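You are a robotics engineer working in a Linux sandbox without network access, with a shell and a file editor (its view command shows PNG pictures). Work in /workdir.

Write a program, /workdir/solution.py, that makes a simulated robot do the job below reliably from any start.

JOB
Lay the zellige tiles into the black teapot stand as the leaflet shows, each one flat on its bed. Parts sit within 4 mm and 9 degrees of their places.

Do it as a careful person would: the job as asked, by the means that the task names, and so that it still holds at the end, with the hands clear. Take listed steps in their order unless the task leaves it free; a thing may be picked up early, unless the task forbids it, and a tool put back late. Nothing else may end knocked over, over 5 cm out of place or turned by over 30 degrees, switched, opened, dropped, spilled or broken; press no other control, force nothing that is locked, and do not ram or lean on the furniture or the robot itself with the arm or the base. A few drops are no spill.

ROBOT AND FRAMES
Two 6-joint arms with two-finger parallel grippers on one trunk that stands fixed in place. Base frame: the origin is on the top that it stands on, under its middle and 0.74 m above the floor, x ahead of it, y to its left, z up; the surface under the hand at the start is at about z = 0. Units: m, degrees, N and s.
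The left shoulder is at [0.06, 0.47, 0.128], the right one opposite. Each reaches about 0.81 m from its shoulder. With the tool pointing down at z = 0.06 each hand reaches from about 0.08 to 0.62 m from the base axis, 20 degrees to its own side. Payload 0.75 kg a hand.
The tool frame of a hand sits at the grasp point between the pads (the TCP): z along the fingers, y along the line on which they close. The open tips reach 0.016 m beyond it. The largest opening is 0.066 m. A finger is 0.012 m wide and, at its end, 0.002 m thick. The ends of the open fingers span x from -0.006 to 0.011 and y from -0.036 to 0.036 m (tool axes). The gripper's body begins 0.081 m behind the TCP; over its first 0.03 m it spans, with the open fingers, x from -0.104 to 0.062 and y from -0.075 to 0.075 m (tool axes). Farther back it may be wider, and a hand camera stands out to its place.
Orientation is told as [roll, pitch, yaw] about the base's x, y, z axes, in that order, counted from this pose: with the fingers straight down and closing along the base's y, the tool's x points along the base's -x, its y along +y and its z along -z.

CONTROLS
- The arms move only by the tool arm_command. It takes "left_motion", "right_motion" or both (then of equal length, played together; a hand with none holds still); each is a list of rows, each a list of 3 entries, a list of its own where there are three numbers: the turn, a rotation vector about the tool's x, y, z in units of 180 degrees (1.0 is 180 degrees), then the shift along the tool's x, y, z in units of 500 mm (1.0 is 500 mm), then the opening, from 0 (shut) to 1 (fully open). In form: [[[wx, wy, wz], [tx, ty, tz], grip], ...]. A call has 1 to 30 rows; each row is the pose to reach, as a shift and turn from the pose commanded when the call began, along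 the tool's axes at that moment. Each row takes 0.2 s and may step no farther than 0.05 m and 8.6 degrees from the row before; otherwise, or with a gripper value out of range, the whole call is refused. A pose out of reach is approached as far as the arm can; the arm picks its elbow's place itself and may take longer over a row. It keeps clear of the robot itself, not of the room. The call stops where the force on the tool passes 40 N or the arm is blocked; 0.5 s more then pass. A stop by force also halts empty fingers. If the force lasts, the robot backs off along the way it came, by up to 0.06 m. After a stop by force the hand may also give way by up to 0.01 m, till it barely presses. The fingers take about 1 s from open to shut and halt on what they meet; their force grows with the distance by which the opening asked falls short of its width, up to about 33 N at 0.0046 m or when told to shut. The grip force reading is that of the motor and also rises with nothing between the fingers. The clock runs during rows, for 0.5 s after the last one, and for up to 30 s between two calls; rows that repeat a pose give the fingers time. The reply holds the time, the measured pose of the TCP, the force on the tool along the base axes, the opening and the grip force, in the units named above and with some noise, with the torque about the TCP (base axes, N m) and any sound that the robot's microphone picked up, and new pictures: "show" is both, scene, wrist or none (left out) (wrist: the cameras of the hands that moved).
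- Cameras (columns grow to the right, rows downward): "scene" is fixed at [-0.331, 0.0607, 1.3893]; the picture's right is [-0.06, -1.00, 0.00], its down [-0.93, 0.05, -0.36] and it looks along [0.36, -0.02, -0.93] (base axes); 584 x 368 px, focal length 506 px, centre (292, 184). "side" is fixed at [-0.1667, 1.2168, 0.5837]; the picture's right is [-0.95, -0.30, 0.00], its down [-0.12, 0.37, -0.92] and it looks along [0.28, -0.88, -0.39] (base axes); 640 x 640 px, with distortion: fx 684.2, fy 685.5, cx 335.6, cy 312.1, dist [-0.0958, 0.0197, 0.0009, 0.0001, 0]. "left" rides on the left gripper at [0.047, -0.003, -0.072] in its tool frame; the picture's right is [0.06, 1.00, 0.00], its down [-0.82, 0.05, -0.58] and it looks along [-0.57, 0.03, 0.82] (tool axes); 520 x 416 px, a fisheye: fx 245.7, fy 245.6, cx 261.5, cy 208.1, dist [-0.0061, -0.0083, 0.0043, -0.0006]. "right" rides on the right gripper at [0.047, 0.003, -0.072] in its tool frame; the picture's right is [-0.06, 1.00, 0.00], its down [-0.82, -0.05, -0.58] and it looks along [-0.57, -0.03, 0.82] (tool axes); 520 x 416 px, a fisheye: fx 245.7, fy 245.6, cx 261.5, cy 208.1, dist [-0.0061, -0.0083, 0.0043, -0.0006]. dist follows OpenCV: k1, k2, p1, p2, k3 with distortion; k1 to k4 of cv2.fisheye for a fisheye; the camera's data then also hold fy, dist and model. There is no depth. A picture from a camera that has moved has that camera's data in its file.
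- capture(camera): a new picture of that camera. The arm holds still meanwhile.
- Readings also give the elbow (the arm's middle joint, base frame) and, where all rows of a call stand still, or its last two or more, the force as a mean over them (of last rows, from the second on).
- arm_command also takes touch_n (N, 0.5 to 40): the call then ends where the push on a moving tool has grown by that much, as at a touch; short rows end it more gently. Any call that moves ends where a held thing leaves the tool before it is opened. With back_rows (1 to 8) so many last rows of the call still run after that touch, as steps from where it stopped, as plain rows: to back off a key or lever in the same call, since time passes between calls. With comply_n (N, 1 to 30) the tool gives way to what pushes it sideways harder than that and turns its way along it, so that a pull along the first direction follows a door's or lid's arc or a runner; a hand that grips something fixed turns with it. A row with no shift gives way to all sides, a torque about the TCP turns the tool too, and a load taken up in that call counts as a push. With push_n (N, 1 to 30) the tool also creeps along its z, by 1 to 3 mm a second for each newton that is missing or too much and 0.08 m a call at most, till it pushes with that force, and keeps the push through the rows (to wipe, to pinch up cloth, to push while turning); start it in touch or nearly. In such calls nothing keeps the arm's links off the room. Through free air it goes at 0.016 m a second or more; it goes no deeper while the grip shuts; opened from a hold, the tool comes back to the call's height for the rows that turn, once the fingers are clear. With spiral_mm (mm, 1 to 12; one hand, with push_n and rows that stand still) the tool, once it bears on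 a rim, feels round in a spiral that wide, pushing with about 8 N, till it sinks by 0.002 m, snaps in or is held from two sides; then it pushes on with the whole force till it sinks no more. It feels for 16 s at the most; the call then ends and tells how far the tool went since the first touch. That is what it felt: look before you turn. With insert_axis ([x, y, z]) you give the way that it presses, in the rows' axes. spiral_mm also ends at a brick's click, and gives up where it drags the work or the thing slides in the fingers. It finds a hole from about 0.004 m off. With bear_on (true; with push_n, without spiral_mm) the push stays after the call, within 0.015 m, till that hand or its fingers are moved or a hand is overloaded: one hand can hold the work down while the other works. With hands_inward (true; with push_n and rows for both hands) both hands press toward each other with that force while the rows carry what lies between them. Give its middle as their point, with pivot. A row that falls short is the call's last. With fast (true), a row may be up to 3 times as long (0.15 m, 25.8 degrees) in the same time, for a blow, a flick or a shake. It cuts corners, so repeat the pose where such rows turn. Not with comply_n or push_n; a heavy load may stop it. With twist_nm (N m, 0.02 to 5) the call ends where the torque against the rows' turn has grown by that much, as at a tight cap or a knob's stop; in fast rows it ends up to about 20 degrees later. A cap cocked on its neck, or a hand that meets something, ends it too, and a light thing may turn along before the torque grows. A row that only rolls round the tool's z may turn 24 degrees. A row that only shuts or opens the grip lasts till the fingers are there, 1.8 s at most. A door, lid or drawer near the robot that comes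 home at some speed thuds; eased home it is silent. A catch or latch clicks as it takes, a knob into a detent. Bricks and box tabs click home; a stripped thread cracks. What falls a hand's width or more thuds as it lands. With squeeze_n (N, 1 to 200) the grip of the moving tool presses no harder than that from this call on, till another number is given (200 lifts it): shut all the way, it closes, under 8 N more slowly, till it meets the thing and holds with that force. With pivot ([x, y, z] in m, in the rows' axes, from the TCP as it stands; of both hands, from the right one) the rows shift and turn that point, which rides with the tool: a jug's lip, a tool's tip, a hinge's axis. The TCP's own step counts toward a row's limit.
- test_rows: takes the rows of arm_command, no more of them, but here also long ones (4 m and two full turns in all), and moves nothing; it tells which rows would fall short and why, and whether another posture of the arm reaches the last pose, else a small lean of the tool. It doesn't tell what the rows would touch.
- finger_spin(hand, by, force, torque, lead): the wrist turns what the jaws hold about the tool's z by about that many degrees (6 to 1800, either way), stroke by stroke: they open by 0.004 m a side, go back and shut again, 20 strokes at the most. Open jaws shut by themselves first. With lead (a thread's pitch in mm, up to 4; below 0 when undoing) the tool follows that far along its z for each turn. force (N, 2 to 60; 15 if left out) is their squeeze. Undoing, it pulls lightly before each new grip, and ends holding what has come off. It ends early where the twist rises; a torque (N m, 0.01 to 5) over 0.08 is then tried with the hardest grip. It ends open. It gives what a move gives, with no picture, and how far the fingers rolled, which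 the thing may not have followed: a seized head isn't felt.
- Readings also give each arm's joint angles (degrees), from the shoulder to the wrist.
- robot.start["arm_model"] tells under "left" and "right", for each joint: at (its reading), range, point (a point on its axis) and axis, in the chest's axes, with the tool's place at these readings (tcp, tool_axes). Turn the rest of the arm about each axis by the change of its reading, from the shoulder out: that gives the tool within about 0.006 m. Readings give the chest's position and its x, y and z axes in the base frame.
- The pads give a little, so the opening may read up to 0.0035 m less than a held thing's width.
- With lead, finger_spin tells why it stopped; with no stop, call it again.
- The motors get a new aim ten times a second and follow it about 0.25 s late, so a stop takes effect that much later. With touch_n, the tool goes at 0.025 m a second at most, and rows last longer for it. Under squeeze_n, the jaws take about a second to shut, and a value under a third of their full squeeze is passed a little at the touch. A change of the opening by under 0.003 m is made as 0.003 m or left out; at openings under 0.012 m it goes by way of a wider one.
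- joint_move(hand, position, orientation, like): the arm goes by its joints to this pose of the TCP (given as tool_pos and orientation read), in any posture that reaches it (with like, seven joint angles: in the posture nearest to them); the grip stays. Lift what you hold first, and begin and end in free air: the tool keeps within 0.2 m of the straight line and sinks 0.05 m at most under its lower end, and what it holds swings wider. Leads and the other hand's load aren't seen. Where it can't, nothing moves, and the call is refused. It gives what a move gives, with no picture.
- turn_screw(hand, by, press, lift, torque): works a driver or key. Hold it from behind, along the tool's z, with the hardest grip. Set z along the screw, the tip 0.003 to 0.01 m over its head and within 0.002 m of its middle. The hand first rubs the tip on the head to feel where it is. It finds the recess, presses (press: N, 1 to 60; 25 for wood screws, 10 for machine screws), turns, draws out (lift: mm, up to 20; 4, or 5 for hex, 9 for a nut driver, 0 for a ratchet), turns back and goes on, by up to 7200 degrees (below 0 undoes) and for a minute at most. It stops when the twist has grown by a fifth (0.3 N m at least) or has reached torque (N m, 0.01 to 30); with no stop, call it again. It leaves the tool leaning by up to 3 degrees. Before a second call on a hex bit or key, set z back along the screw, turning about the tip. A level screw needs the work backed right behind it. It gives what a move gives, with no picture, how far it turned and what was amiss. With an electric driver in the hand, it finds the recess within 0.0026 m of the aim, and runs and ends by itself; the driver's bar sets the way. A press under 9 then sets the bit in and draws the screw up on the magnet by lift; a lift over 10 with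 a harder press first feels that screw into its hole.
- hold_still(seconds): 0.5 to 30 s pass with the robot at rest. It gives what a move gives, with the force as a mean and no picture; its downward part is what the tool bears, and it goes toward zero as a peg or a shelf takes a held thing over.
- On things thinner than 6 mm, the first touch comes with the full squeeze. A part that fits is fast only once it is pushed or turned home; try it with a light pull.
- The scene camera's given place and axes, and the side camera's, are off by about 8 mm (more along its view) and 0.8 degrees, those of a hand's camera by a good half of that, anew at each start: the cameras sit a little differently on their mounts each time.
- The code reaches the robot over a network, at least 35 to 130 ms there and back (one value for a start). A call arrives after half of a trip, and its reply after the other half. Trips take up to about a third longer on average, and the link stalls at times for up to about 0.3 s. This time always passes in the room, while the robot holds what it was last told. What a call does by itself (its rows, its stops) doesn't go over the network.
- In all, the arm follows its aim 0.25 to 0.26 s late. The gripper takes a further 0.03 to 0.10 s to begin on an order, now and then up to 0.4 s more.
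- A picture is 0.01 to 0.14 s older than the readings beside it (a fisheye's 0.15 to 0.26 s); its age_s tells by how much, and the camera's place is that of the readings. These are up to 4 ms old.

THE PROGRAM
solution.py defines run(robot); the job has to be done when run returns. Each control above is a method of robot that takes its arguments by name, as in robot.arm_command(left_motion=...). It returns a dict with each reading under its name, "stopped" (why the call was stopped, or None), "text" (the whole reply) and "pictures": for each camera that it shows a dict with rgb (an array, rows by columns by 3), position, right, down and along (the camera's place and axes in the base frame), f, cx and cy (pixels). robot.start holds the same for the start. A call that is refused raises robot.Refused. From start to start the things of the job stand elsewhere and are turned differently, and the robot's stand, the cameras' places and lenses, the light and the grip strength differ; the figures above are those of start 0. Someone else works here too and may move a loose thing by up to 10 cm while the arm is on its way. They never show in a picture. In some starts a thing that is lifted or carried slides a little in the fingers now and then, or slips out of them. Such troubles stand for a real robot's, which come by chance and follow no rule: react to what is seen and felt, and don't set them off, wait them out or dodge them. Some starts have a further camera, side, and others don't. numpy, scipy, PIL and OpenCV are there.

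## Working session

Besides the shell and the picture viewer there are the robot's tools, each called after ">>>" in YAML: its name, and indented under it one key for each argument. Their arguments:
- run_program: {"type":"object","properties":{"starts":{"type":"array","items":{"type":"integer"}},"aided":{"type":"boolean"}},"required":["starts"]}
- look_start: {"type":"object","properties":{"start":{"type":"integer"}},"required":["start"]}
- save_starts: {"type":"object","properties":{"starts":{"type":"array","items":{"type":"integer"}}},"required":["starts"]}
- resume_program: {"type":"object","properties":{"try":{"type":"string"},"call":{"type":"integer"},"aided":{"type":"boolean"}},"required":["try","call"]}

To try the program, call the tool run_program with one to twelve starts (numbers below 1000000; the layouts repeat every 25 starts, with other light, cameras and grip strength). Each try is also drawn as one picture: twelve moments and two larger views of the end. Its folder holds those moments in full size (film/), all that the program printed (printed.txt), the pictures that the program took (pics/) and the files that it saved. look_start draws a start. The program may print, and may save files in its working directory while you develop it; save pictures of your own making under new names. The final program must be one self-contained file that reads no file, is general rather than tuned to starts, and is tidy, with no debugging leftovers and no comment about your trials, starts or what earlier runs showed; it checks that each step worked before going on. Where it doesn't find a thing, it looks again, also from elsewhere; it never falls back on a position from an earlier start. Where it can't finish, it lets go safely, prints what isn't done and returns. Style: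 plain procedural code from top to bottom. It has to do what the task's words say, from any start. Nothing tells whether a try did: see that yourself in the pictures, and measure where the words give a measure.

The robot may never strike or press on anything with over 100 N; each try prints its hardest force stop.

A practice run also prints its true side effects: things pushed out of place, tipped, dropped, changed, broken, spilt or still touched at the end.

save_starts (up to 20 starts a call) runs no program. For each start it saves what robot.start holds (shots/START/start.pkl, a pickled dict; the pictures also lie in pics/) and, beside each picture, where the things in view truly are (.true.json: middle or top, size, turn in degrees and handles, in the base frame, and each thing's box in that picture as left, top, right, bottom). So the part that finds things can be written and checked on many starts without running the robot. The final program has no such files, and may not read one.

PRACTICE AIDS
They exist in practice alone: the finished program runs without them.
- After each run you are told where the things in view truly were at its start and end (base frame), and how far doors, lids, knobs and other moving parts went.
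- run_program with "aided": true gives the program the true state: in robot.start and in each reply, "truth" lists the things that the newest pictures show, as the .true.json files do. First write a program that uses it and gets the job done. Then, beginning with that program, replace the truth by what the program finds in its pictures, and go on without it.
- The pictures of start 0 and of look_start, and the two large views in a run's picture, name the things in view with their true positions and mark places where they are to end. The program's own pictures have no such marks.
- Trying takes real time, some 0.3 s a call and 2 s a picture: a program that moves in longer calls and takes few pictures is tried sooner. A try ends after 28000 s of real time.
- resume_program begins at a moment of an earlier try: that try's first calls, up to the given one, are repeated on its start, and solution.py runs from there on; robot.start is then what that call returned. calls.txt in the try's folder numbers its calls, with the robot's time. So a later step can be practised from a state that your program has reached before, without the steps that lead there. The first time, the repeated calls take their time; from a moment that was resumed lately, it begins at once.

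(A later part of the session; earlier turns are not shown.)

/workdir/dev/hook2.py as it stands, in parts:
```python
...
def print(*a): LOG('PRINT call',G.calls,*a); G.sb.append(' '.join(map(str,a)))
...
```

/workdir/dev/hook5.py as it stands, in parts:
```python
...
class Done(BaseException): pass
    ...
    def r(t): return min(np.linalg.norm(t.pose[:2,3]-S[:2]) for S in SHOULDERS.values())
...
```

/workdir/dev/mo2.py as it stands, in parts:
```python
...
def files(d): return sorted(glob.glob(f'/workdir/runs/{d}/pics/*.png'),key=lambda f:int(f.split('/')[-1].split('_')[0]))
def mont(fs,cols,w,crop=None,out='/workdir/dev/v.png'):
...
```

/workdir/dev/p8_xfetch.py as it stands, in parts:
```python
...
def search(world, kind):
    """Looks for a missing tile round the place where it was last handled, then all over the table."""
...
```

```bash
cd /workdir; grep -n "PLAN\|PRINT\|PRESS\| take F\|FETCH\|STOP\|SEARCH\|INSPECT\|RECOVER\|stopover\|survey\|stray\|INJECT" runs/049_start9/log.txt | cut -c1-200 | head -90
```

```text
30:SEARCH white None
39:survey {'star': 1, 'blue': 4, 'green': 4, 'white': 8}
40:PLAN star right cost 3.0 [ 144.7 -152.2   16.1] yaw 5 w 50 at [0.3 0.8] pitch 10 lean 0 direct True room 101
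46:  STOP call 86 stopped in row 9 (right hand): the held thing left the tool; the commanded pose is now the measured one | {'left_tool_pos': [0.2907, 0.4616, 0.2487], 'left_grip_width': 0.066, 'right
48:PRINT call 86 Setback: the right arm did not get there: stopped in row 9 (right hand): the held thing left the tool; the commanded pose is now the measured one.
49:RECOVER right opening 0.0057
50:SEARCH star [ 0.1 -0.2]
54:PLAN star right cost 3.0 [ 159.  -114.3   15.8] yaw 17 w 50 at [0.3 0.8] pitch 10 lean 0 direct True room 87
80:PLAN blue left cost 0.2 [428.9 339.5  16. ] yaw -169 w 22 at [-2.  0.] pitch 0 lean 0 direct True room 218
106:PLAN blue left cost 0.6 [395.6 597.3  16.1] yaw -104 w 22 at [-2.  0.] pitch 0 lean 0 direct True room 173
132:PLAN blue right cost 1.4 [ 287.5 -160.1   15.7] yaw -147 w 22 at [-2.  0.] pitch 0 lean 0 direct True room 184
158:PLAN blue right cost 7.3 [ 331.  -291.8   16.6] yaw -148 w 22 at [-2.  0.] pitch 0 lean 0 direct False room 144
166: stopover (array([170. , -29.9,   6.8]), 0, 0)
169:PLAN blue left cost 0.6 [169.9 -32.6  16. ] yaw -90 w 22 at [-2.  0.] pitch 0 lean 0 direct True room 66
195:PLAN green left cost 0.2 [396.9 262.3  16.6] yaw -141 w 22 at [-2.  0.] pitch 0 lean 0 direct True room 203
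221:PLAN green right cost 0.7 [246.1 -92.9  15.9] yaw -118 w 22 at [-2.  0.] pitch 0 lean 0 direct True room 142
253:PLAN green left cost 2.6 [229.  476.1  16. ] yaw -10 w 22 at [-2.8  0. ] pitch 10 lean 0 direct True room 20
279:PLAN green right cost 7.3 [  86.4 -244.8   15.9] yaw 137 w 22 at [-2.  0.] pitch 0 lean 0 direct False room 52
287: stopover (array([200. , -61.8,   6.6]), 0, 0)
290:PLAN green left cost 0.6 [202.4 -57.7  16. ] yaw 90 w 22 at [-2.  0.] pitch 0 lean 0 direct True room 95
316:PLAN white left cost 0.2 [312.8 241.5  16. ] yaw 47 w 20 at [0. 0.] pitch 0 lean 0 direct True room 149
323:INJECT white r 63
324:PRINT call 439 Setback: injected.
325:RECOVER left opening 0.0336
328:SEARCH white [0.3 0.1]
344:   stray white [331.1 136.   33.1] r 58 tilt 61 score 2872 share 0.74 truth diam err [ 0.2  0.5 -0.9] tilt 58
345:   stray white [331.  136.1  32.9] r 58 tilt 60 score 2891 share 0.74 truth diam err [ 0.1  0.6 -1.1] tilt 58
346:   stray white [241.4 196.   11. ] r 112 tilt 164 score -24 share 0.21 
347:FETCH None
348:PRESS home [-11.8   6.7]
351:SEARCH white [0.3 0.1]
367:   stray white [333.  133.2  29. ] r 58 tilt 65 score 1363 share 0.47 truth diam err [3.2 0.6 1. ] tilt 66
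368:   stray white [331.8 132.2  28.5] r 56 tilt 63 score 1435 share 0.53 truth diam err [ 1.9 -0.4  0.5] tilt 66
369:   stray white [239.2 195.1   8.7] r 113 tilt 163 score 40 share 0.28 
370:FETCH None
371:PRESS home [-3.6 14.9]
374:SEARCH white [0.3 0.1]
390:   stray white [331.3 134.7  27.6] r 58 tilt 67 score 1814 share 0.49 truth diam err [1.5 0.1 0.6] tilt 78
391:   stray white [234.3 192.2  11.9] r 112 tilt 173 score 96 share 0.21 
392:   stray white [224.8   3.7   6.7] r 112 tilt 175 score -85 share 0.14 
393:FETCH None
394:PRESS home [-5.7 16. ]
397:SEARCH white [0.3 0.1]
413:   stray white [331.3 136.2  27.9] r 59 tilt 67 score 1642 share 0.43 truth diam err [ 2.5 -0.3  0.9] tilt 80
414:   stray white [330.5 135.8  27.3] r 58 tilt 76 score 1668 share 0.49 truth diam err [ 1.7 -0.8  0.3] tilt 80
415:   stray white [205.6  23.8   7.4] r 110 tilt 90 score -93 share 0.00 
416:FETCH left cost 45.2 w 16 open 25 tool 18 slant 90 at [-10.7   1.5  -8. ]
421: stopover (array([329.8, 267.5,  20.6]), 50, 40)
425:SEARCH white [0.3 0.3]
441:   stray white [315.2 259.    8.6] r 166 tilt 81 score 2643 share 0.91 truth diam err [ 2.4  0.4 -1.4] tilt 90
442:   stray white [302.9 130.8  65.4] r 39 tilt 64 score -1043 share -0.56 
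443:   stray white [201.7 166.2   9.3] r 114 tilt 152 score -522 share 0.02 
444:FETCH left cost 29.6 w 16 open 31 tool 0 slant 90 at [-0.7 -1.9 -8. ]
449: stopover (array([319.4, 268.6,  14.5]), 50, 40)
453:SEARCH white [0.3 0.3]
472:INSPECTED 5 s(-3.0,-2.0,1d,z25,t0) p(1.5,0.3,1d,z25,t0) p(0.8,1.5,-0d,z25,t0) p(1.5,-0.3,1d,z25,t0) p(-0.5,3.3,-12d,z25,t0) p(-4.1,2.8,-2d,z25,t0) p(-0.9,-3.0,4d,z25,t0)
473:SEARCH green [0.3 0.1]
482:   stray green [304.2 133.7  25.4] r 42 tilt 0 score 4231 share 0.87 truth peta err [ 0.3 -1.8  0.4] tilt 0
483:   stray green [287.6  89.6  24. ] r 5 tilt 2 score 3440 share 0.64 truth star err [ 0.7 -3.  -1. ] tilt 0
484:   stray green [302.7 131.   24.7] r 39 tilt 0 score 4113 share 0.84 truth peta err [-1.1 -4.6 -0.3] tilt 0
486:FETCH left cost 0.6 w 22 open 37 tool 0 slant 0 at [ -2.  -0. -10.]
491: stopover (array([199.9, 240.1,   6. ]), 0, 0)
495:SEARCH blue [0.3 0.1]
505:   stray blue [270.  137.1  25. ] r 47 tilt 6 score 3178 share 0.73 truth peta err [ 1.1  0.5 -0. ] tilt 0
506:   stray blue [334.6 107.8  24.7] r 47 tilt 2 score 3620 share 0.77 truth peta err [ 0.8 -0.8 -0.3] tilt 0
507:   stray blue [334.5 107.6  24.6] r 47 tilt 2 score 3622 share 0.77 truth peta err [ 0.7 -1.  -0.4] tilt 0
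509:FETCH left cost 3.6 w 22 open 37 tool 12 slant 11 at [ 4.1  0.  -5. ]
514: stopover (array([326.2, 360. ,  11. ]), 11, 0)
518:SEARCH blue [0.3 0.4]
528:   stray blue [289.1 369.4  16.6] r 275 tilt 133 score -1594 share -0.68 
529:   stray blue [314.9 379.1  10.8] r 286 tilt 120 score -1494 share -0.30 
530:   stray blue [246.4 286.9  45.3] r 197 tilt 72 score -1169 share -0.88 
546:survey {'star': 0, 'blue': 1, 'green': 1, 'white': 8}
556:   stray blue [269.5 136.7  24.4] r 47 tilt 1 score 4256 share 0.88 truth peta err [ 0.7  0.2 -0.6] tilt 0
557:   stray blue [270.  136.2  24.5] r 46 tilt 1 score 4255 share 0.88 truth peta err [ 1.2 -0.3 -0.5] tilt 0
558:   stray blue [289.1  91.9  24.1] r 3 tilt 178 score 1301 share 0.01 
560:FETCH left cost 8.0 w 22 open 37 tool 12 slant 13 at [ 4.9  0.  -4.9]
565: stopover (array([405. , 245. ,  11.1]), 13, 0)
569:PRINT call 797 Not done; tiles that are not laid: 1 star, 2 blue, 1 green, 8 white
```

```bash
cd /workdir; for s in 1 5; do echo == $s; sed -n '/INJECT/,$p' runs/049_start$s/log.txt | grep "PRINT\|PRESS\|FETCH\|STOP\|INSPECT\|stray.*truth\|INJECT\|SEATED [2-9] True" | cut -c1-190 | awk '/stray/{if(p++)next} !/stray/{p=0} {print}' | head -75; done
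```

```text
== 1
INJECT white r 64
PRINT call 386 Setback: injected.
 SEATED 3 True star 0 [ 0.1  0.7  0.5  0.5  0.6 -0.8] 0.94 271 s(1.1,0.9,-1d,z25,t0)
 SEATED 3 True blue 22 [-1.6 -0.7  0.4  0.4  0.2 -1.1] 0.95 143 
 SEATED 3 True blue 112 [-0.3  0.3  0.1  1.3  2.  -0. ] 0.95 165 p(-1.7,-0.4,-0d,z25,t0)
 SEATED 3 True blue 202 [-1.  -1.1 -0.3  0.8  1.1  0.4] 0.72 114 p(-1.7,-0.4,1d,z25,t0)
 SEATED 3 True blue 292 [ 0.9 -0.6  0.4  0.4  1.7  0.2] 0.82 144 p(1.9,0.1,-0d,z25,t0)
 SEATED 3 True green 68 [ 0.6 -0.1  0.4 -0.4  0.5 -0. ] 0.94 166 p(0.5,-0.9,-0d,z25,t0)
 SEATED 3 True green 158 [-0.4  0.7 -0.9  0.4  0.7 -0.5] 0.85 154 p(-1.1,0.7,-0d,z25,t0)
 SEATED 3 True green 337 [-0.4  0.7  0.3  0.3 -0.5 -0.2] 0.93 161 p(1.1,0.4,1d,z25,t0)
 SEATED 3 True green 247 [-0.9  0.2  0.3  1.4  1.7  0.1] 0.98 171 
INSPECTED 9 s(1.1,0.9,-1d,z25,t0) p(-1.7,-0.4,-0d,z25,t0) p(-1.1,0.7,-0d,z25,t0) d(2.5,-0.0,1d,z25,t0) p(1.1,0.4,1d,z25,t0) p(1.9,0.1,-0d,z25,t0) p(0.5,-0.9,-0d,z25,t0) p(-1.7,-0.4,1d,z25,t0
INJECT white r 60
PRINT call 451 Setback: injected.
 SEATED 6 True white 315 [ 1.2  0.3 -0.6  0.1 -0.1  1. ] 0.97 276 d(2.5,-0.0,1d,z25,t0)
 SEATED 3 True star 0 [ 0.3  0.6  0.2 -0.1  1.5 -1. ] 0.94 270 s(1.1,0.9,-1d,z25,t0)
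 SEATED 3 True blue 22 [-1.6 -0.7 -0.3 -0.3 -0.  -0.8] 0.86 131 
 SEATED 3 True blue 112 [-0.4  0.3  0.3  0.2  2.3 -0.7] 0.90 157 p(-1.7,-0.4,-0d,z25,t0)
 SEATED 3 True blue 202 [-0.9 -1.  -0.6  0.8  0.7  0. ] 0.71 113 p(-1.7,-0.4,1d,z25,t0)
 SEATED 3 True blue 292 [ 1.  -0.7 -0.3 -0.   0.6 -0.2] 0.78 138 p(1.9,0.1,-0d,z25,t0)
 SEATED 3 True green 68 [ 0.6 -0.1  0.4 -0.1  0.2 -0.2] 0.90 159 p(0.5,-0.9,-0d,z25,t0)
 SEATED 3 True green 158 [-0.4  0.7 -0.6  0.8  0.8 -0.2] 0.82 150 p(-1.1,0.7,-0d,z25,t0)
 SEATED 3 True green 337 [ 0.1  0.6 -0.8  0.1  0.4  0. ] 0.87 151 p(1.1,0.4,1d,z25,t0)
 SEATED 3 True green 247 [-0.7  0.2 -0.   1.5  2.   0.3] 0.98 170 
 SEATED 3 True white 135 [ 0.8 -0.  -0.7 -0.1 -1.2 -0.5] 0.99 197 d(0.3,-0.6,-1d,z25,t0)
 SEATED 3 True white 315 [ 1.4 -0.3 -0.7  0.4  0.6  0.9] 0.91 120 d(2.5,-0.0,1d,z25,t0)
INSPECTED 11 s(1.1,0.9,-1d,z25,t0) p(-1.7,-0.4,-0d,z25,t0) d(0.3,-0.6,-1d,z25,t0) p(-1.1,0.7,-0d,z25,t0) d(2.5,-0.0,1d,z25,t0) p(1.1,0.4,1d,z25,t0) d(3.6,-0.3,0d,z25,t0) p(1.9,0.1,-0d,z25,t0
INJECT white r 56
PRINT call 502 Setback: injected.
   stray white [287.4  14.9  41.4] r 55 tilt 2 score 2687 share 0.83 truth diam err [0.8 0.1 0.4] tilt 0
FETCH right cost 0.0 w 20 open 35 tool 0 slant 0 at [  0.  -0. -10.]
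 SEATED 3 True star 0 [ 0.3  0.5  0.3  0.8  1.1 -1. ] 0.94 271 s(1.1,0.9,-1d,z25,t0)
 SEATED 3 True blue 22 [-1.5 -0.8  0.   1.   0.1 -1.5] 0.90 136 
 SEATED 3 True blue 112 [-0.3  0.3  0.6  0.2  3.2 -0.6] 0.92 161 p(-1.7,-0.4,-0d,z25,t0)
 SEATED 3 True blue 202 [-1.1 -0.9 -0.7  1.   0.4  0.3] 0.76 115 p(-1.7,-0.4,1d,z25,t0)
 SEATED 3 True blue 292 [ 1.  -0.6  0.3  0.   1.2 -0.1] 0.82 146 p(1.9,0.1,-0d,z25,t0)
 SEATED 3 True green 68 [ 0.6  0.1  0.4 -1.8  0.1 -0.6] 0.87 154 p(0.5,-0.9,-0d,z25,t0)
 SEATED 3 True green 158 [-0.3  0.6 -0.6  0.5  1.7  0.1] 0.81 147 p(-1.1,0.7,-0d,z25,t0)
 SEATED 3 True green 337 [-0.1  0.6 -0.2  0.7  0.1 -0. ] 0.89 155 p(1.1,0.4,1d,z25,t0)
 SEATED 3 True green 247 [-0.8  0.3  0.1 -0.2  1.9  0.3] 0.98 170 
 SEATED 3 True white 135 [ 0.9 -0.1 -0.5  0.  -0.1 -0.5] 0.99 196 d(0.3,-0.6,-1d,z25,t0)
 SEATED 3 True white 315 [ 1.3 -0.2  0.1  0.3  1.   1.1] 0.96 127 d(2.5,-0.0,1d,z25,t0)
INSPECTED 11 s(1.1,0.9,-1d,z25,t0) p(-1.7,-0.4,-0d,z25,t0) d(0.3,-0.6,-1d,z25,t0) p(-1.1,0.7,-0d,z25,t0) d(2.5,-0.0,1d,z25,t0) p(1.1,0.4,1d,z25,t0) d(3.6,-0.3,0d,z25,t0) p(1.9,0.1,-0d,z25,t0
PRINT call 661 Setback: the white tile does not go down into its slot.
 SEATED 3 True star 0 [ 0.1  0.6  0.5  0.4  1.  -0.9] 0.95 272 s(1.1,0.9,-1d,z25,t0)
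 SEATED 3 True blue 22 [-1.7 -0.7  0.3  0.3  0.1 -1.5] 0.92 139 
 SEATED 3 True blue 112 [-0.3  0.5  0.5 -1.   2.9 -0.4] 0.94 164 p(-1.7,-0.4,-0d,z25,t0)
 SEATED 3 True blue 202 [-1.  -1.  -0.5  1.3  0.5  0.4] 0.79 126 p(-1.7,-0.4,1d,z25,t0)
 SEATED 3 True blue 292 [ 0.9 -0.6  0.4  0.4  1.7  0.2] 0.82 145 p(1.9,0.1,-0d,z25,t0)
 SEATED 3 True green 68 [ 0.6  0.1  0.3 -1.4  0.4 -0.3] 0.91 161 p(0.5,-0.9,-0d,z25,t0)
 SEATED 3 True green 158 [-0.5  0.7 -0.4  0.   0.9  0. ] 0.88 160 p(-1.1,0.7,-0d,z25,t0)
 SEATED 3 True green 337 [-0.   0.7 -0.1  0.7  1.   0.1] 0.87 155 p(1.1,0.4,1d,z25,t0)
 SEATED 3 True green 247 [-0.9  0.2  0.3  1.2  2.2  0.4] 0.98 171 
 SEATED 3 True white 135 [ 0.9  0.  -0.5 -1.  -0.5 -0.5] 0.99 197 d(0.3,-0.6,-1d,z25,t0)
 SEATED 3 True white 315 [ 1.3 -0.1  0.2 -0.2  0.9  1. ] 0.95 126 d(2.5,-0.0,1d,z25,t0)
INSPECTED 11 s(1.1,0.9,-1d,z25,t0) p(-1.7,-0.4,-0d,z25,t0) d(0.3,-0.6,-1d,z25,t0) p(-1.1,0.7,-0d,z25,t0) d(2.5,-0.0,1d,z25,t0) p(1.1,0.4,1d,z25,t0) d(1.6,-0.2,0d,z25,t0) p(1.9,0.1,-0d,z25,t0
INJECT white r 59
PRINT call 724 Setback: injected.
 SEATED 6 True white 90 [ 1.9  0.4 -0.2  0.  -0.7 -0.2] 0.88 198 d(1.6,-0.2,0d,z25,t0)
 SEATED 6 True white 180 [ 3.1  0.3 -0.2  2.5  0.8 -0. ] 0.79 277 d(2.7,0.7,-1d,z25,t0)
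 SEATED 3 True star 0 [ 0.1  0.5  0.5  0.   1.3 -0.9] 0.94 270 s(1.1,0.9,-1d,z25,t0)
 SEATED 3 True blue 22 [-1.6 -0.8  0.1  0.5 -0.2 -1. ] 0.91 138 
 SEATED 3 True blue 112 [-0.4  0.6  0.6 -1.1  3.  -0.3] 0.92 160 p(-1.7,-0.4,-0d,z25,t0)
 SEATED 3 True blue 202 [-0.8 -0.8 -0.5  1.   2.   0.8] 0.78 124 p(-1.7,-0.4,1d,z25,t0)
 SEATED 3 True blue 292 [ 1.  -0.7  1.1  1.4  1.4 -0.1] 0.81 144 p(1.9,0.1,-0d,z25,t0)
 SEATED 3 True green 68 [ 0.5  0.1  0.6 -1.1  1.1 -0.2] 0.92 162 p(0.5,-0.9,-0d,z25,t0)
 SEATED 3 True green 158 [-0.2  1.  -0.8 -0.2  2.  -0.3] 0.77 139 p(-1.1,0.7,-0d,z25,t0)
 SEATED 3 True green 337 [-0.3  0.5  0.7 -0.3 -0.5 -0.1] 0.88 153 p(1.1,0.4,1d,z25,t0)
 SEATED 3 True green 247 [-0.8  0.4  0.1 -2.5  1.3  0.5] 0.99 172 
 SEATED 3 True white 135 [ 0.9  0.1 -0.8  0.6 -0.2 -0.4] 1.00 197 d(0.3,-0.6,-1d,z25,t0)
 SEATED 3 True white 315 [ 1.3 -0.2  0.7 -0.4  0.7  1.2] 0.97 127 d(2.5,-0.0,1d,z25,t0)
 SEATED 3 True white 270 [ 1.5 -0.7  0.3 -0.1 -0.6 -0.2] 0.96 154 d(1.6,-0.2,0d,z25,t0)
 SEATED 3 True white 90 [ 1.9  0.7 -0.  -0.  -0.8  0.3] 0.96 152 d(1.6,-0.2,0d,z25,t0)
 SEATED 3 True white 180 [ 3.2  0.8 -1.  -0.  -0.1 -0.1] 0.97 128 d(2.7,0.7,-1d,z25,t0)
INSPECTED 14 s(1.1,0.9,-1d,z25,t0) p(-1.7,-0.4,-0d,z25,t0) d(1.6,-0.2,0d,z25,t0) d(0.3,-0.6,-1d,z25,t0) p(-1.1,0.7,-0d,z25,t0) d(2.5,-0.0,1d,z25,t0) p(1.1,0.4,1d,z25,t0) d(1.6,-0.2,0d,z25,t0
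== 5
INJECT white r 64
PRINT call 507 Setback: injected.
   stray white [195.8 127.8  28.9] r 62 tilt 33 score 1724 share 0.41 truth diam err [ 0.9  0.1 -0.1] tilt 36
FETCH None
PRESS home [-1.6  7.9]
   stray white [31.4 37.4 34.8] r 246 tilt 80 score 3085 share 0.91 truth diam err [-165.6  -92.3    6.8] tilt 52
FETCH None
PRESS home [-1.1  6.1]
   stray white [195.9 129.2  27.9] r 62 tilt 61 score 1242 share 0.30 truth diam err [-2.  -0.5 -0.1] tilt 56
FETCH None
PRESS home [-0.3 14. ]
   stray white [32.8 41.1 37.2] r 243 tilt 60 score 3176 share 0.90 truth diam err [-166.1  -87.6    9.2] tilt 55
FETCH left cost 48.0 w 16 open 25 tool 14 slant 90 at [-11.1  -1.8  -8. ]
PRINT call 635 Setback: the left arm has no clear way.
 SEATED 3 True star 0 [ 2.4  1.  -0.2 -0.8  0.1 -2. ] 0.97 308 s(2.0,-0.1,-2d,z25,t0)
 SEATED 3 True blue 292 [-0.   0.1 -0.1  1.1  1.7  0.3] 0.90 157 p(0.6,-0.4,-0d,z25,t0)
 SEATED 3 True blue 22 [ 0.9 -0.4  0.3  0.   0.2  0.1] 0.91 165 p(1.0,-1.7,-0d,z25,t0)
 SEATED 3 True blue 202 [ 0.3  0.2 -0.4 -1.   0.8 -0.2] 0.94 172 
 SEATED 3 True green 337 [ 0.1 -0.1 -0.3 -0.7  0.1 -0.9] 0.98 149 p(0.5,-0.9,-1d,z25,t0)
 SEATED 3 True green 68 [ 1.5 -0.1  0.1  0.2  0.7  0.6] 0.97 173 
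 SEATED 3 True green 247 [-1.8 -0.   0.1  0.8  1.4 -0. ] 1.00 173 p(-0.8,-0.3,-0d,z25,t0)
INSPECTED 7 s(2.0,-0.1,-2d,z25,t0) p(-0.3,-2.2,11d,z25,t0) p(-3.3,-2.2,-3d,z25,t0) p(-0.8,-0.3,-0d,z25,t0) p(0.6,-0.4,-0d,z25,t0) p(0.5,-0.9,-1d,z25,t0) p(1.0,-1.7,-0d,z25,t0)
   stray green [215.7 149.5  24.3] r 45 tilt 0 score 4698 share 0.97 truth peta err [-1.2  0.8 -0.7] tilt 0
FETCH left cost 1.7 w 22 open 37 tool 0 slant 0 at [ 4.5 -0.  -5. ]
   stray blue [238.5 176.8  24.7] r 48 tilt 1 score 4341 share 0.88 truth peta err [-0.4  1.1 -0.3] tilt 0
FETCH left cost 4.6 w 22 open 31 tool 24 slant 23 at [-2.8  0.  -7.3]
 SEATED 3 True star 0 [ 2.4  0.9 -0.5 -0.9 -0.4 -2.1] 0.97 312 s(2.0,-0.1,-2d,z25,t0)
 SEATED 3 True blue 292 [ 0.   0.1 -0.3  0.9  0.9  0.2] 0.90 157 p(0.6,-0.4,-0d,z25,t0)
 SEATED 3 True blue 22 [ 1.1 -0.5 -0.1 -0.1  0.1  0.4] 0.89 158 p(1.0,-1.7,-0d,z25,t0)
 SEATED 3 True blue 202 [ 0.4  0.2 -0.6 -0.5  0.9 -0. ] 0.95 175 
 SEATED 3 True green 337 [ 0.1 -0.1 -0.2 -1.9  0.4 -1. ] 0.99 172 p(0.5,-0.9,-1d,z25,t0)
 SEATED 3 True green 68 [ 1.5 -0.1 -0.2  0.1 -0.1  0.7] 0.97 173 
 SEATED 3 True green 247 [-1.8 -0.1 -0.   1.   1.4  0.3] 0.99 173 p(-0.8,-0.3,-0d,z25,t0)
INSPECTED 7 s(2.0,-0.1,-2d,z25,t0) p(-0.8,-0.3,-0d,z25,t0) p(0.6,-0.4,-0d,z25,t0) p(0.5,-0.9,-1d,z25,t0) p(1.0,-1.7,-0d,z25,t0)
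INJECT white r 62
PRINT call 838 Setback: injected.
   stray white [304.5  91.6  28.3] r 62 tilt 27 score 2299 share 0.68 truth diam err [-0.5  0.9 -0.7] tilt 37
FETCH None
PRESS home [4.5 4.6]
   stray white [303.1  93.2  28.6] r 60 tilt 35 score 2067 share 0.55 truth diam err [-0.8  0.5  0.6] tilt 48
FETCH None
PRESS home [7.6 1.4]
   stray white [304.3  92.9  28.4] r 61 tilt 29 score 2306 share 0.64 truth diam err [0.4 1.2 0.4] tilt 39
FETCH None
PRESS home [7.4 6. ]
   stray white [304.8  93.4  28.4] r 61 tilt 29 score 2182 share 0.60 truth diam err [-0.1  0.7  0.4] tilt 42
FETCH None
PRESS home [2.  2.7]
   stray white [305.1  92.8  29. ] r 62 tilt 49 score 2057 share 0.57 truth diam err [1.2 0.1 1. ] tilt 55
FETCH None
PRESS home [9.5 4.7]
   stray white [301.8  93.6  28.8] r 59 tilt 47 score 2092 share 0.62 truth diam err [-0.2 -0.1  0.8] tilt 56
FETCH None
PRESS home [9.  8.1]
   stray white [301.2  94.1  28.5] r 58 tilt 53 score 1788 share 0.50 truth diam err [ 0.2 -0.6  0.5] tilt 63
FETCH None
PRESS home [10.5  2.7]
   stray white [300.6  94.8  28.7] r 57 tilt 55 score 1700 share 0.49 truth diam err [-0.4  0.   0.7] tilt 64
FETCH None
PRESS home [15.6  6.1]
   stray white [300.6  95.4  28.6] r 57 tilt 50 score 1840 share 0.64 truth diam err [ 0.7 -0.3  0.6] tilt 55
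FETCH None
PRESS home [8.8 5.1]
   stray white [299.5  95.8  28.5] r 56 tilt 57 score 1591 share 0.51 truth diam err [0.6 0.1 0.5] tilt 69
FETCH None
PRESS home [15.8  1.3]
PRINT call 1182 Not done; tiles that are not laid: 7 white
```

```bash
cd /workdir; for d in runs/0[2-4]*; do [ -f $d/log.txt ] && grep -q "PRESS home" $d/log.txt && echo "$d: $(grep "PRESS home\|stray white.*truth diam\|INJECT\|FETCH [lr]\|SEARCH\|INSPECTED" $d/log.txt | awk '/INJECT/{printf " |"; next} /SEARCH/{s=1;next} /stray/{if(s){printf " t%s",$NF; s=0}; next} /PRESS/{printf " P";next} /FETCH/{printf " F";next} /INSPECTED/{printf " I%s",$2}')"; done | cut -c1-330
```

```text
runs/027_start31:  I9 | I9 | t45 F P t43 t42 t46 P t6 F I7 F P F P F P F
runs/027_start34:  | t0 F I9 | I11 | t38 P t40 P t40 P t46 P t37 P t41 P t37 P t37 P t42 P t41 P t42 P t37 P
runs/030_start112:  | F I0 F I0 | F I2 | t0 P I9 P I10 | t0 P t0 P t0 P I11 | | I16
runs/030_start113:  | F I1 | | t0 P I11 | I17
runs/030_start115:  | F I8 | t0 P I10 | t0 P t0 P I11 | t0 P I11 I17
runs/030_start116:  | F I1 F I1 | I2 F F I2 | | t0 P I10 | t0 P I10 | t0 P t0 P t0 P t0 P I14 I17
runs/030_start117:  | | | t0 P I10 | t0 P I17
runs/032_start114:  I16 P I17
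runs/049_start1:  | I9 | I11 | t0 F I11 I11 | I14 | I14 | t0 P I16 t35 I15 t35 I16 t35 I14 t35 I16 t35 I16 t35
runs/049_start21:  | I10 | I11 | I12 | P P P t53 P F I11 F I11 | I13 | t0 P t0 P I15 | t43 P P t59 F P P t53 P t61 F I15 | I16 I17
runs/049_start5:  F I0 | t36 P t52 P t56 P t55 F I7 F F I7 | t37 P t48 P t39 P t42 P t55 P t56 P t63 P t64 P t55 P t69 P
runs/049_start9:  | t58 P t66 P t78 P t80 F t90 F I5 F F F
```

```bash
cd /workdir; tail -42 runs/049_start1/log.txt | cut -c1-250 | grep -v " pic "
```

```text
   stray white [220.9  54.5  11.1] r 119 tilt 64 score 259 share 0.14 
 SEATED 6 True white 0 [ 1.3 -1.4 -1.8  1.5 -2.  -2.1] 0.50 142 d(2.6,-1.3,-8d,z28,t35)
 rescue -> True
   look_at_stand [293.7 -40.2   0.    0.    0.    2.5] 0.73 754
   look_at_stand [293.7 -40.2   0.    0.    0.    2.5] 0.75 775
   look_at_stand [293.7 -40.2   0.    0.    0.    2.5] 0.67 700
 SEATED 3 True star 0 [ 0.1  1.   0.7  1.1 -0.1 -0.7] 0.93 251 s(1.1,0.9,-1d,z25,t0)
 SEATED 3 True blue 22 [-1.3  0.3  0.9  0.7 -0.  -1.9] 0.99 149 
 SEATED 3 True blue 112 [-0.6  0.3  1.3 -0.8  1.7 -0.3] 0.93 163 p(-1.7,-0.4,-0d,z25,t0)
 SEATED 3 True blue 292 [ 0.7  0.1  0.6 -0.7  0.9 -0.4] 0.80 143 p(1.9,0.1,-0d,z25,t0)
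 SEATED 3 True green 68 [ 0.6  0.2  0.5 -0.8 -0.7 -0.3] 0.96 170 p(0.5,-0.9,-0d,z25,t0)
 SEATED 3 True green 158 [-0.6  0.5  1.5  1.   0.8 -0.1] 0.82 148 p(-1.1,0.7,-0d,z25,t0)
 SEATED 3 True green 337 [ 0.1 -0.2  0.4 -1.8  0.7 -0.4] 0.95 165 p(0.5,-0.9,-1d,z25,t0)
 SEATED 3 True white 135 [ 0.5 -0.1  0.9 -2.1 -0.8 -0.5] 0.98 216 d(0.3,-0.6,-1d,z25,t0)
 SEATED 3 True white 315 [ 1.3  0.6  0.  -1.9  0.7  0.9] 0.96 147 d(2.5,-0.0,1d,z25,t0)
 SEATED 3 True white 270 [ 1.4 -0.5 -0.9  1.3  1.3 -0.7] 0.93 166 d(1.6,-0.2,0d,z25,t0)
 SEATED 3 True white 90 [ 1.8  0.5  0.3 -0.4 -1.5  0.3] 0.97 153 d(1.6,-0.2,0d,z25,t0)
 SEATED 3 True white 180 [2.7 0.2 1.6 0.1 0.1 0. ] 0.86 113 d(2.7,0.7,-1d,z25,t0)
 SEATED 3 True white 45 [-0.4  0.   0.4  0.3  0.2 -0.7] 0.99 131 d(-0.5,-1.2,-1d,z25,t0)
 SEATED 3 True green 247 [-1.4 -0.2 -0.1  4.3 -0.1  0.1] 0.85 155 
 SEATED 3 True white 225 [-0.3  0.3  2.3  1.6 -0.2 -0.2] 0.71 135 d(-0.3,1.6,-1d,z25,t0)
 SEATED 3 True blue 202 [-1.9 -1.5  2.3 -0.4 -0.5  0. ] 0.76 121 p(-1.7,-0.4,1d,z25,t0)
 SEATED 3 False white 0 [ 1.6 -2.2  1.8  0.9 -0.7 -3.9] 0.62 132 d(2.6,-1.3,-8d,z28,t35)
INSPECTED 16 s(1.1,0.9,-1d,z25,t0) p(-1.7,-0.4,-0d,z25,t0) d(1.6,-0.2,0d,z25,t0) d(0.3,-0.6,-1d,z25,t0) p(-1.1,0.7,-0d,z25,t0) d(2.6,-1.3,-8d,z28,t35) d(2.5,-0.0,1d,z25,t0) d(-0.5,-1.2,-1d,z25,t0) p(0.5,-0.9,-1d,z25,t0) d(1.6,-0.2,0d,z25,t0) p(1.9,0.
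SEARCH white [ 0.4 -0. ]
 rescue white [352.1 -37.6]
 SEATED 6 False white 0 [ 2.2 -1.7 -1.4  1.8 -1.5 -3.4] 0.51 144 d(2.6,-1.3,-8d,z28,t35)
   stray white [354.6 -38.7  26.4] r 61 tilt 13 score 2037 share 0.64 truth diam err [-0.1 -1.5 -1.6] tilt 35
   stray white [354.5 -39.   26.4] r 61 tilt 12 score 2031 share 0.64 truth diam err [-0.2 -1.8 -1.6] tilt 35
   stray white [259.6 -20.7  71.9] r 39 tilt 107 score -1447 share -0.55 
 SEATED 6 True white 0 [ 2.2 -1.7 -1.4  1.8 -1.5 -3.4] 0.51 144 d(2.6,-1.3,-8d,z28,t35)
 rescue -> True
PRINT call 1355 All tiles are laid and seated.
```

```bash
cd /workdir; for d in runs/0[0-4]*; do if [ -f $d/log.txt ]; then grep -H "held thing left\|left the fingers\|sits badly" $d/log.txt | grep -v PRINT.*held | grep -v PLAYFAIL | while read l; do n=$(echo "$l" | grep -o "call [0-9]*" | head -1); k=$(grep -B40 -F "$n " $d/log.txt | grep "PLAN" | tail -1 | cut -c1-70); st=$(grep "^setup" $d/log.txt | tail -1| grep -o "\]) *\] *\[.*" | cut -c5-24); echo "$d $(echo "$l" | cut -d: -f2- | sed 's/the commanded pose is now the measured one//; s/stopped in//; s/_tool_pos//g; s/the held thing left the tool;/LEFT/' | cut -c1-175) || $k || $st"; done; else grep -H "left the\|sits badly" $d/printed.txt 2>/dev/null| cut -c1-160; fi; done | tail -40; ls -d runs/0[2-4]* | wc -l
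```

```text
runs/018_start1     raise Setback(f"the {kind} tile sits badly in the fingers") || PLAN white ('left', np.float64(0.2), array([223.4, 155.4,  16.3]), 168 || [293.7 -39.8   0.   
runs/018_start1 <run_path>.Setback: the white tile sits badly in the fingers || PLAN white ('left', np.float64(0.2), array([223.4, 155.4,  16.3]), 168 || [293.7 -39.8   0.   
runs/018_start2     raise Setback(f"the {kind} tile sits badly in the fingers") || PLAN blue ('right', np.float64(0.1), array([ 253. , -474.9,   16.7]),  || [290.8   0.6   0.   
runs/018_start2 <run_path>.Setback: the blue tile sits badly in the fingers || PLAN blue ('right', np.float64(0.1), array([ 253. , -474.9,   16.7]),  || [290.8   0.6   0.   
runs/020_start13   STOP call 56  row 11 (left hand): LEFT  | {'left': [0.276, 0.0005, 0.0771], 'left_grip_width': 0.0, 'right': [0.3061, -0.4618, 0.2552], 'right_grip_width': 0.0659} || PLAN star left cost 0.4 [137.5 101.7  15.6] yaw 22 w 50 pitch 0 lean 0 || [327.6  -0.    0.   
runs/020_start6   STOP call 61  row 8 (right hand): LEFT  | {'left': [0.2953, 0.4648, 0.2527], 'left_grip_width': 0.0659, 'right': [0.0913, -0.1767, 0.0759], 'right_grip_width': 0.0269} || PLAN star right cost 0.4 [  98.9 -181.    15.9] yaw 36 w 50 pitch 0 le || [ 294.  -106.3    0.
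runs/021_start26   STOP call 80  row 6 (right hand): LEFT  | {'left': [0.2944, 0.4632, 0.2514], 'left_grip_width': 0.0659, 'right': [0.2873, -0.0261, 0.0689], 'right_grip_width': 0.0} || PLAN star right cost 0.5 [109.8 -59.3  16.4] yaw 3 w 50 pitch 0 lean 0 || [292.6 -40.6   0.   
runs/021_start26 <run_path>.Setback: the right arm did not get there:  row 6 (right hand): LEFT  || PLAN star right cost 0.5 [109.8 -59.3  16.4] yaw 3 w 50 pitch 0 lean 0 || [292.6 -40.6   0.   
runs/023_start30   STOP call 107  row 7 (right hand): LEFT  | {'left': [0.3027, 0.4596, 0.2537], 'left_grip_width': 0.0661, 'right': [0.0459, -0.2724, 0.0536], 'right_grip_width': 0.0} || PLAN star right cost 7.0 [  52.2 -269.    15.8] yaw 20 w 50 pitch 0 le || [258.6 132.4   0.   
runs/024_start13   STOP call 404  row 5 (right hand): LEFT  | {'left': [0.3058, 0.4556, 0.2579], 'left_grip_width': 0.0659, 'right': [0.1391, -0.0452, 0.0858], 'right_grip_width': 0.0} || PLAN star right cost 0.0 [125.7 -59.9  16.6] yaw 2 w 50 pitch 0 lean 0 || [327.3  -0.2   0.   
runs/024_start52   STOP call 484  row 8 (right hand): LEFT  | {'left': [0.2851, 0.4508, 0.2633], 'left_grip_width': 0.066, 'right': [0.2565, -0.1757, 0.0654], 'right_grip_width': 0.0} ||  || [290.5   0.1   0.   
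runs/026_start56   STOP call 1825  row 3 (right hand): LEFT  | {'left': [0.2906, 0.4652, 0.2575], 'left_grip_width': 0.0658, 'right': [0.3163, -0.3156, 0.0389], 'right_grip_width': 0.0} ||  || [ 293.3 -106.4    0.
runs/027_start58   STOP call 84  row 11 (right hand): LEFT  | {'left': [0.302, 0.4604, 0.2568], 'left_grip_width': 0.066, 'right': [0.238, -0.4479, 0.0774], 'right_grip_width': 0.0} || PLAN star right cost 0.1 [ 240.5 -444.5   16. ] yaw 42 w 50 pitch 0 le || [291.2 -98.8   0.   
runs/027_start58 PRINT call 652 Setback: the white tile sits badly in the fingers. || PLAN white right cost 0.2 [169.1  61.3  15.9] yaw 35 w 20 pitch 0 lean || [291.2 -98.8   0.   
runs/029_start103 PRINT call 366 Setback: the green tile sits badly in the fingers. || PLAN green left cost 0.6 [200.5 122.2  16. ] yaw 90 w 22 pitch 0 lean  || [331.2  18.5   0.   
runs/038_start313/printed.txt:Setback: the white tile sits badly in the fingers.
runs/041_start341/printed.txt:Setback: the right arm did not get there: stopped in row 8 (right hand): the held thing left the tool; the commanded pose is now t
runs/042_start365/printed.txt:Setback: the right arm did not get there: stopped in row 13 (right hand): the held thing left the tool; the commanded pose is now 
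runs/047_start113 PRINT call 494 Setback: the white tile sits badly in the fingers. || PLAN white left cost 0.3 [178.2 213.9  16. ] yaw 166 w 20 at [0. 0.] p || [327.4  -0.5   0.   
runs/047_start12   STOP call 95  row 9 (left hand): LEFT  | {'left': [0.2325, -0.0553, 0.068], 'left_grip_width': 0.0, 'right': [0.2982, -0.4541, 0.2555], 'right_grip_width': 0.0659} || PLAN star left cost 1.4 [ 154.8 -103.4   16.2] yaw 27 w 50 at [0. 0.]  || [309.9  74.1   0.   
runs/049_start5   STOP call 135  row 8 (left hand): LEFT  | {'left': [0.2078, 0.0628, 0.0748], 'left_grip_width': 0.0, 'right': [0.2967, -0.4571, 0.26], 'right_grip_width': 0.062} || PLAN star left cost 0.5 [111.4  -0.7  16. ] yaw -90 w 50 at [0. 0.] pi || [257.9 132.7   0.   
runs/049_start9   STOP call 86  row 9 (right hand): LEFT  | {'left': [0.2907, 0.4616, 0.2487], 'left_grip_width': 0.066, 'right': [0.1379, -0.1443, 0.0776], 'right_grip_width': 0.0057} || PLAN star right cost 3.0 [ 144.7 -152.2   16.1] yaw 5 w 50 at [0.3 0.8 || [289.9  94.6   0.   
192
```

```bash
cd /workdir/dev; grep -n "RING_Z\|RIM_Z" p[0-9]_*.py | cut -c1-200; cat mo2.py; python - <<'E'
import sys; sys.path.insert(0,'/workdir/dev')
from mo2 import *
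f=files('049_start5'); print(len(f),f[-3:])
E
```

```text
p1_shapes.py:5:STAND_RADIUS, RING_Z, RIM_Z, BED_Z = 104 * MM, 24.2 * MM, 26 * MM, 17.7 * MM
p2_vision.py:170:    shapes = [(polar(STAND_RADIUS, np.arange(90) * 4 * DEG), RIM_Z), (RECESS, BED_Z)]
p2_vision.py:191:    return edge_set(ring * STAND_RADIUS + (0, 0, RING_Z), ring, CONTRAST["rim"])
p2_vision.py:198:    top, foot = at_height(points, RIM_Z), at_height(points, BED_Z)
p2_vision.py:199:    wall = band_width(top, -normals, eye, RIM_Z - BED_Z)
p2_vision.py:204:    sets = [outer[in_sight(heights, outer[:, :3] + (0, 0, RIM_Z - RING_Z), eye)],
p2_vision.py:252:    rgb, seen, places = top_view(view, centre, np.add(half, 0.13), cell, RIM_Z)
p5_setup.py:5:RIM_MARKS = np.concatenate([at_height(polar(r, np.arange(8) * EIGHTH), RIM_Z) for r in (0.06, 0.1)])
p7_plan.py:48:    edges = [apply(world.stand, at_height(polar(STAND_RADIUS, np.arange(180) * 2 * DEG), RIM_Z))]
p8_stray.py:32:    solids = [([disc, recess], 0, RIM_Z, "rim"), ([recess], BED_Z, BED_Z, "bed")]
import sys,glob
from PIL import Image, ImageDraw
def files(d): return sorted(glob.glob(f'/workdir/runs/{d}/pics/*.png'),key=lambda f:int(f.split('/')[-1].split('_')[0]))
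def mont(fs,cols,w,crop=None,out='/workdir/dev/v.png'):
    ims=[]
    for f in fs:
        im=Image.open(f).convert('RGB')
        if crop and 'scene' not in f: im=im.crop(crop)
        im=im.resize((w,int(w*im.height/im.width)),Image.LANCZOS); ImageDraw.Draw(im).text((4,4),f.split('/')[3][-3:]+' '+f.split('/')[-1][:-4],fill=(255,255,0)); ims.append(im)
    h=max(i.height for i in ims); W=Image.new('RGB',(cols*w,-(-len(ims)//cols)*h))
    for i,im in enumerate(ims): W.paste(im,((i%cols)*w,(i//cols)*h))
    W.save(out)
def rng(d,a,b): return [f for f in files(d) if a<=int(f.split('/')[-1].split('_')[0])<=b]
237 ['/workdir/runs/049_start5/pics/1229_left.png', '/workdir/runs/049_start5/pics/1232_left.png', '/workdir/runs/049_start5/pics/1235_left.png']
```

```bash
cd /workdir/dev; python - <<'E'
import sys; sys.path.insert(0,'/workdir/dev')
from mo2 import *
mont(files('049_start5')[-4:]+files('049_start1')[-4:],4,400,crop=(130,0,390,230))
E
```

```text
(no output)
```

View /workdir/dev/v.png

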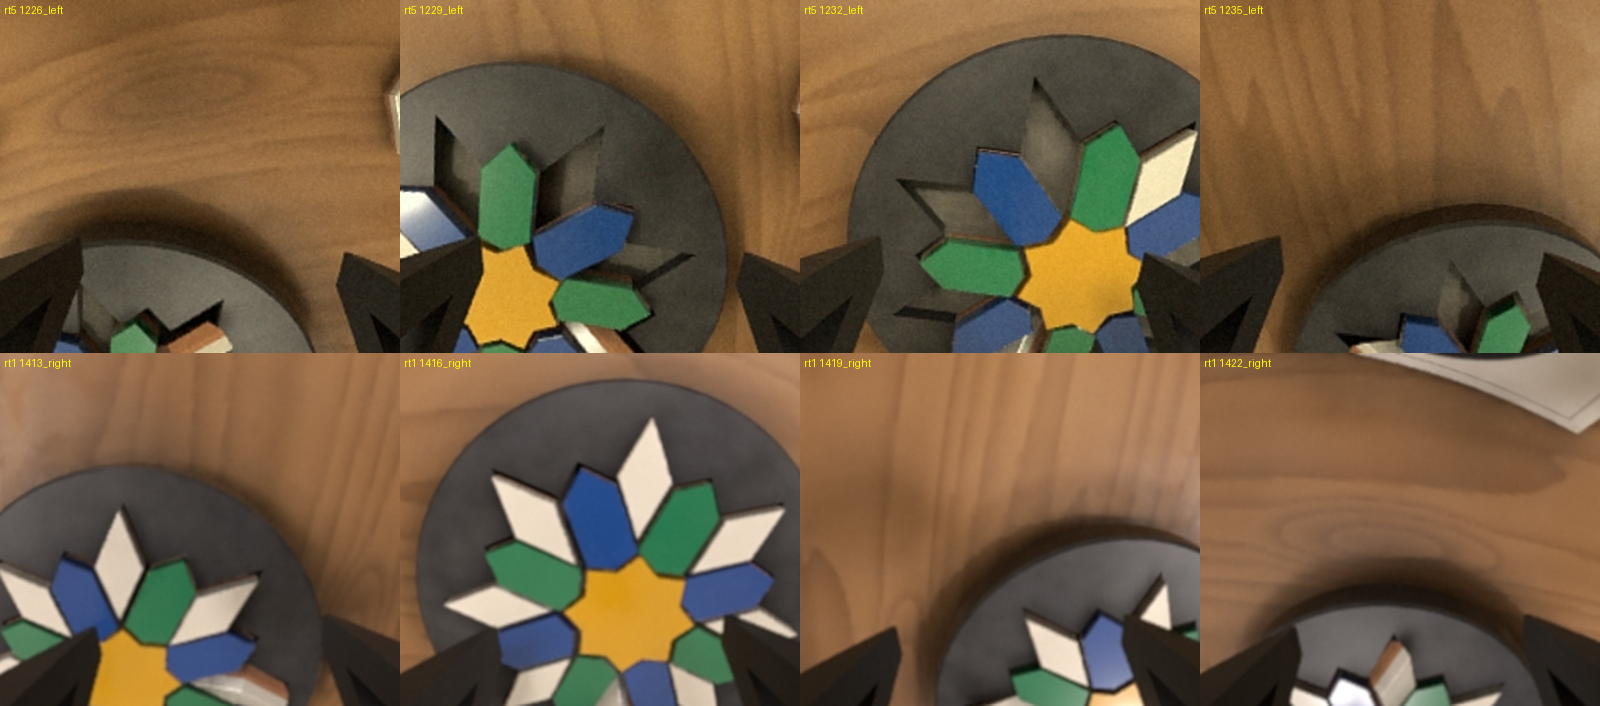

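```bash
cd /workdir; python - <<'E'
import re,glob,numpy as np
R=[]
for f in glob.glob('runs/0[2-4]*/log.txt'):
    L=open(f).read().split('\n'); i=0
    while i<len(L):
        if 'stray' in L[i]:
            grp=[]
            while 'stray' in L[i]: grp.append(L[i]); i+=1
            c=[]
            for l in grp:
                m=re.search(r'stray (\w+) \[.*?([\d.]+) *\] r (\d+) tilt (\d+) score (-?\d+) share (-?[\d.]+) truth (\w+) err \[(.*)\] tilt (\d+)',l)
                if m: c.append((int(m[5])*float(m[6]),m[1],float(m[2]),int(m[3]),int(m[4]),float(m[6]),m[7],np.linalg.norm(np.array(m[8].split(),float)),int(m[9]),f[5:-8]))
            if c: R.append(max(c))
        else: i+=1
for kind in (('white',),('blue','green','star')):
    S=[r for r in R if r[1] in kind and r[3]<70 and r[7]<6]
    print(kind,'true flat: est',sorted((r[4],round(r[2])) for r in S if r[8]<5))
    print(kind,'true leaning: est,true',sorted((r[4],r[8]) for r in S if 5<=r[8]<70))
E
```

```text
('white',) true flat: est [(0, 26), (0, 26), (0, 41), (0, 42), (1, 24), (1, 25), (1, 25), (1, 25), (1, 25), (1, 25), (1, 25), (1, 25), (1, 25), (1, 26), (1, 26), (1, 26), (1, 26), (1, 43), (2, 25), (2, 25), (2, 25), (2, 25), (2, 25), (2, 42), (2, 43), (3, 26), (4, 25), (4, 26), (4, 42), (6, 25), (6, 26), (6, 41), (7, 43)]
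('white',) true leaning: est,true [(10, 35), (12, 34), (12, 36), (13, 35), (25, 37), (26, 35), (27, 37), (27, 37), (28, 37), (28, 38), (29, 37), (29, 39), (29, 40), (29, 42), (29, 42), (29, 42), (30, 40), (30, 41), (30, 41), (35, 40), (35, 48), (36, 46), (39, 43), (40, 46), (41, 42), (43, 43), (44, 45), (44, 46), (46, 53), (47, 46), (47, 56), (49, 55), (50, 55), (50, 58), (53, 63), (55, 64), (57, 69), (60, 45), (60, 53), (60, 58), (60, 59), (60, 61), (60, 65), (63, 66)]
('blue', 'green', 'star') true flat: est [(0, 24), (0, 24), (0, 24), (0, 24), (0, 25), (0, 25), (0, 25), (0, 25), (0, 25), (0, 26), (0, 26), (0, 26), (0, 26), (0, 26), (0, 26), (0, 26), (0, 26), (1, 24), (1, 24), (1, 24), (1, 24), (1, 25), (1, 25), (1, 25), (1, 25), (1, 25), (1, 25), (1, 25), (1, 25), (1, 25), (1, 26), (1, 26), (1, 26), (1, 26), (1, 26), (2, 25), (2, 25), (2, 25), (2, 25), (2, 25), (2, 25), (2, 26), (3, 25), (60, 30), (60, 30), (61, 30), (65, 30), (66, 29), (68, 29), (68, 30), (71, 30), (74, 30)]
('blue', 'green', 'star') true leaning: est,true [(2, 12), (4, 12), (8, 13), (10, 16), (11, 16), (16, 30), (19, 23), (21, 30), (25, 29), (25, 29), (34, 37), (34, 37), (46, 53), (46, 53)]
```

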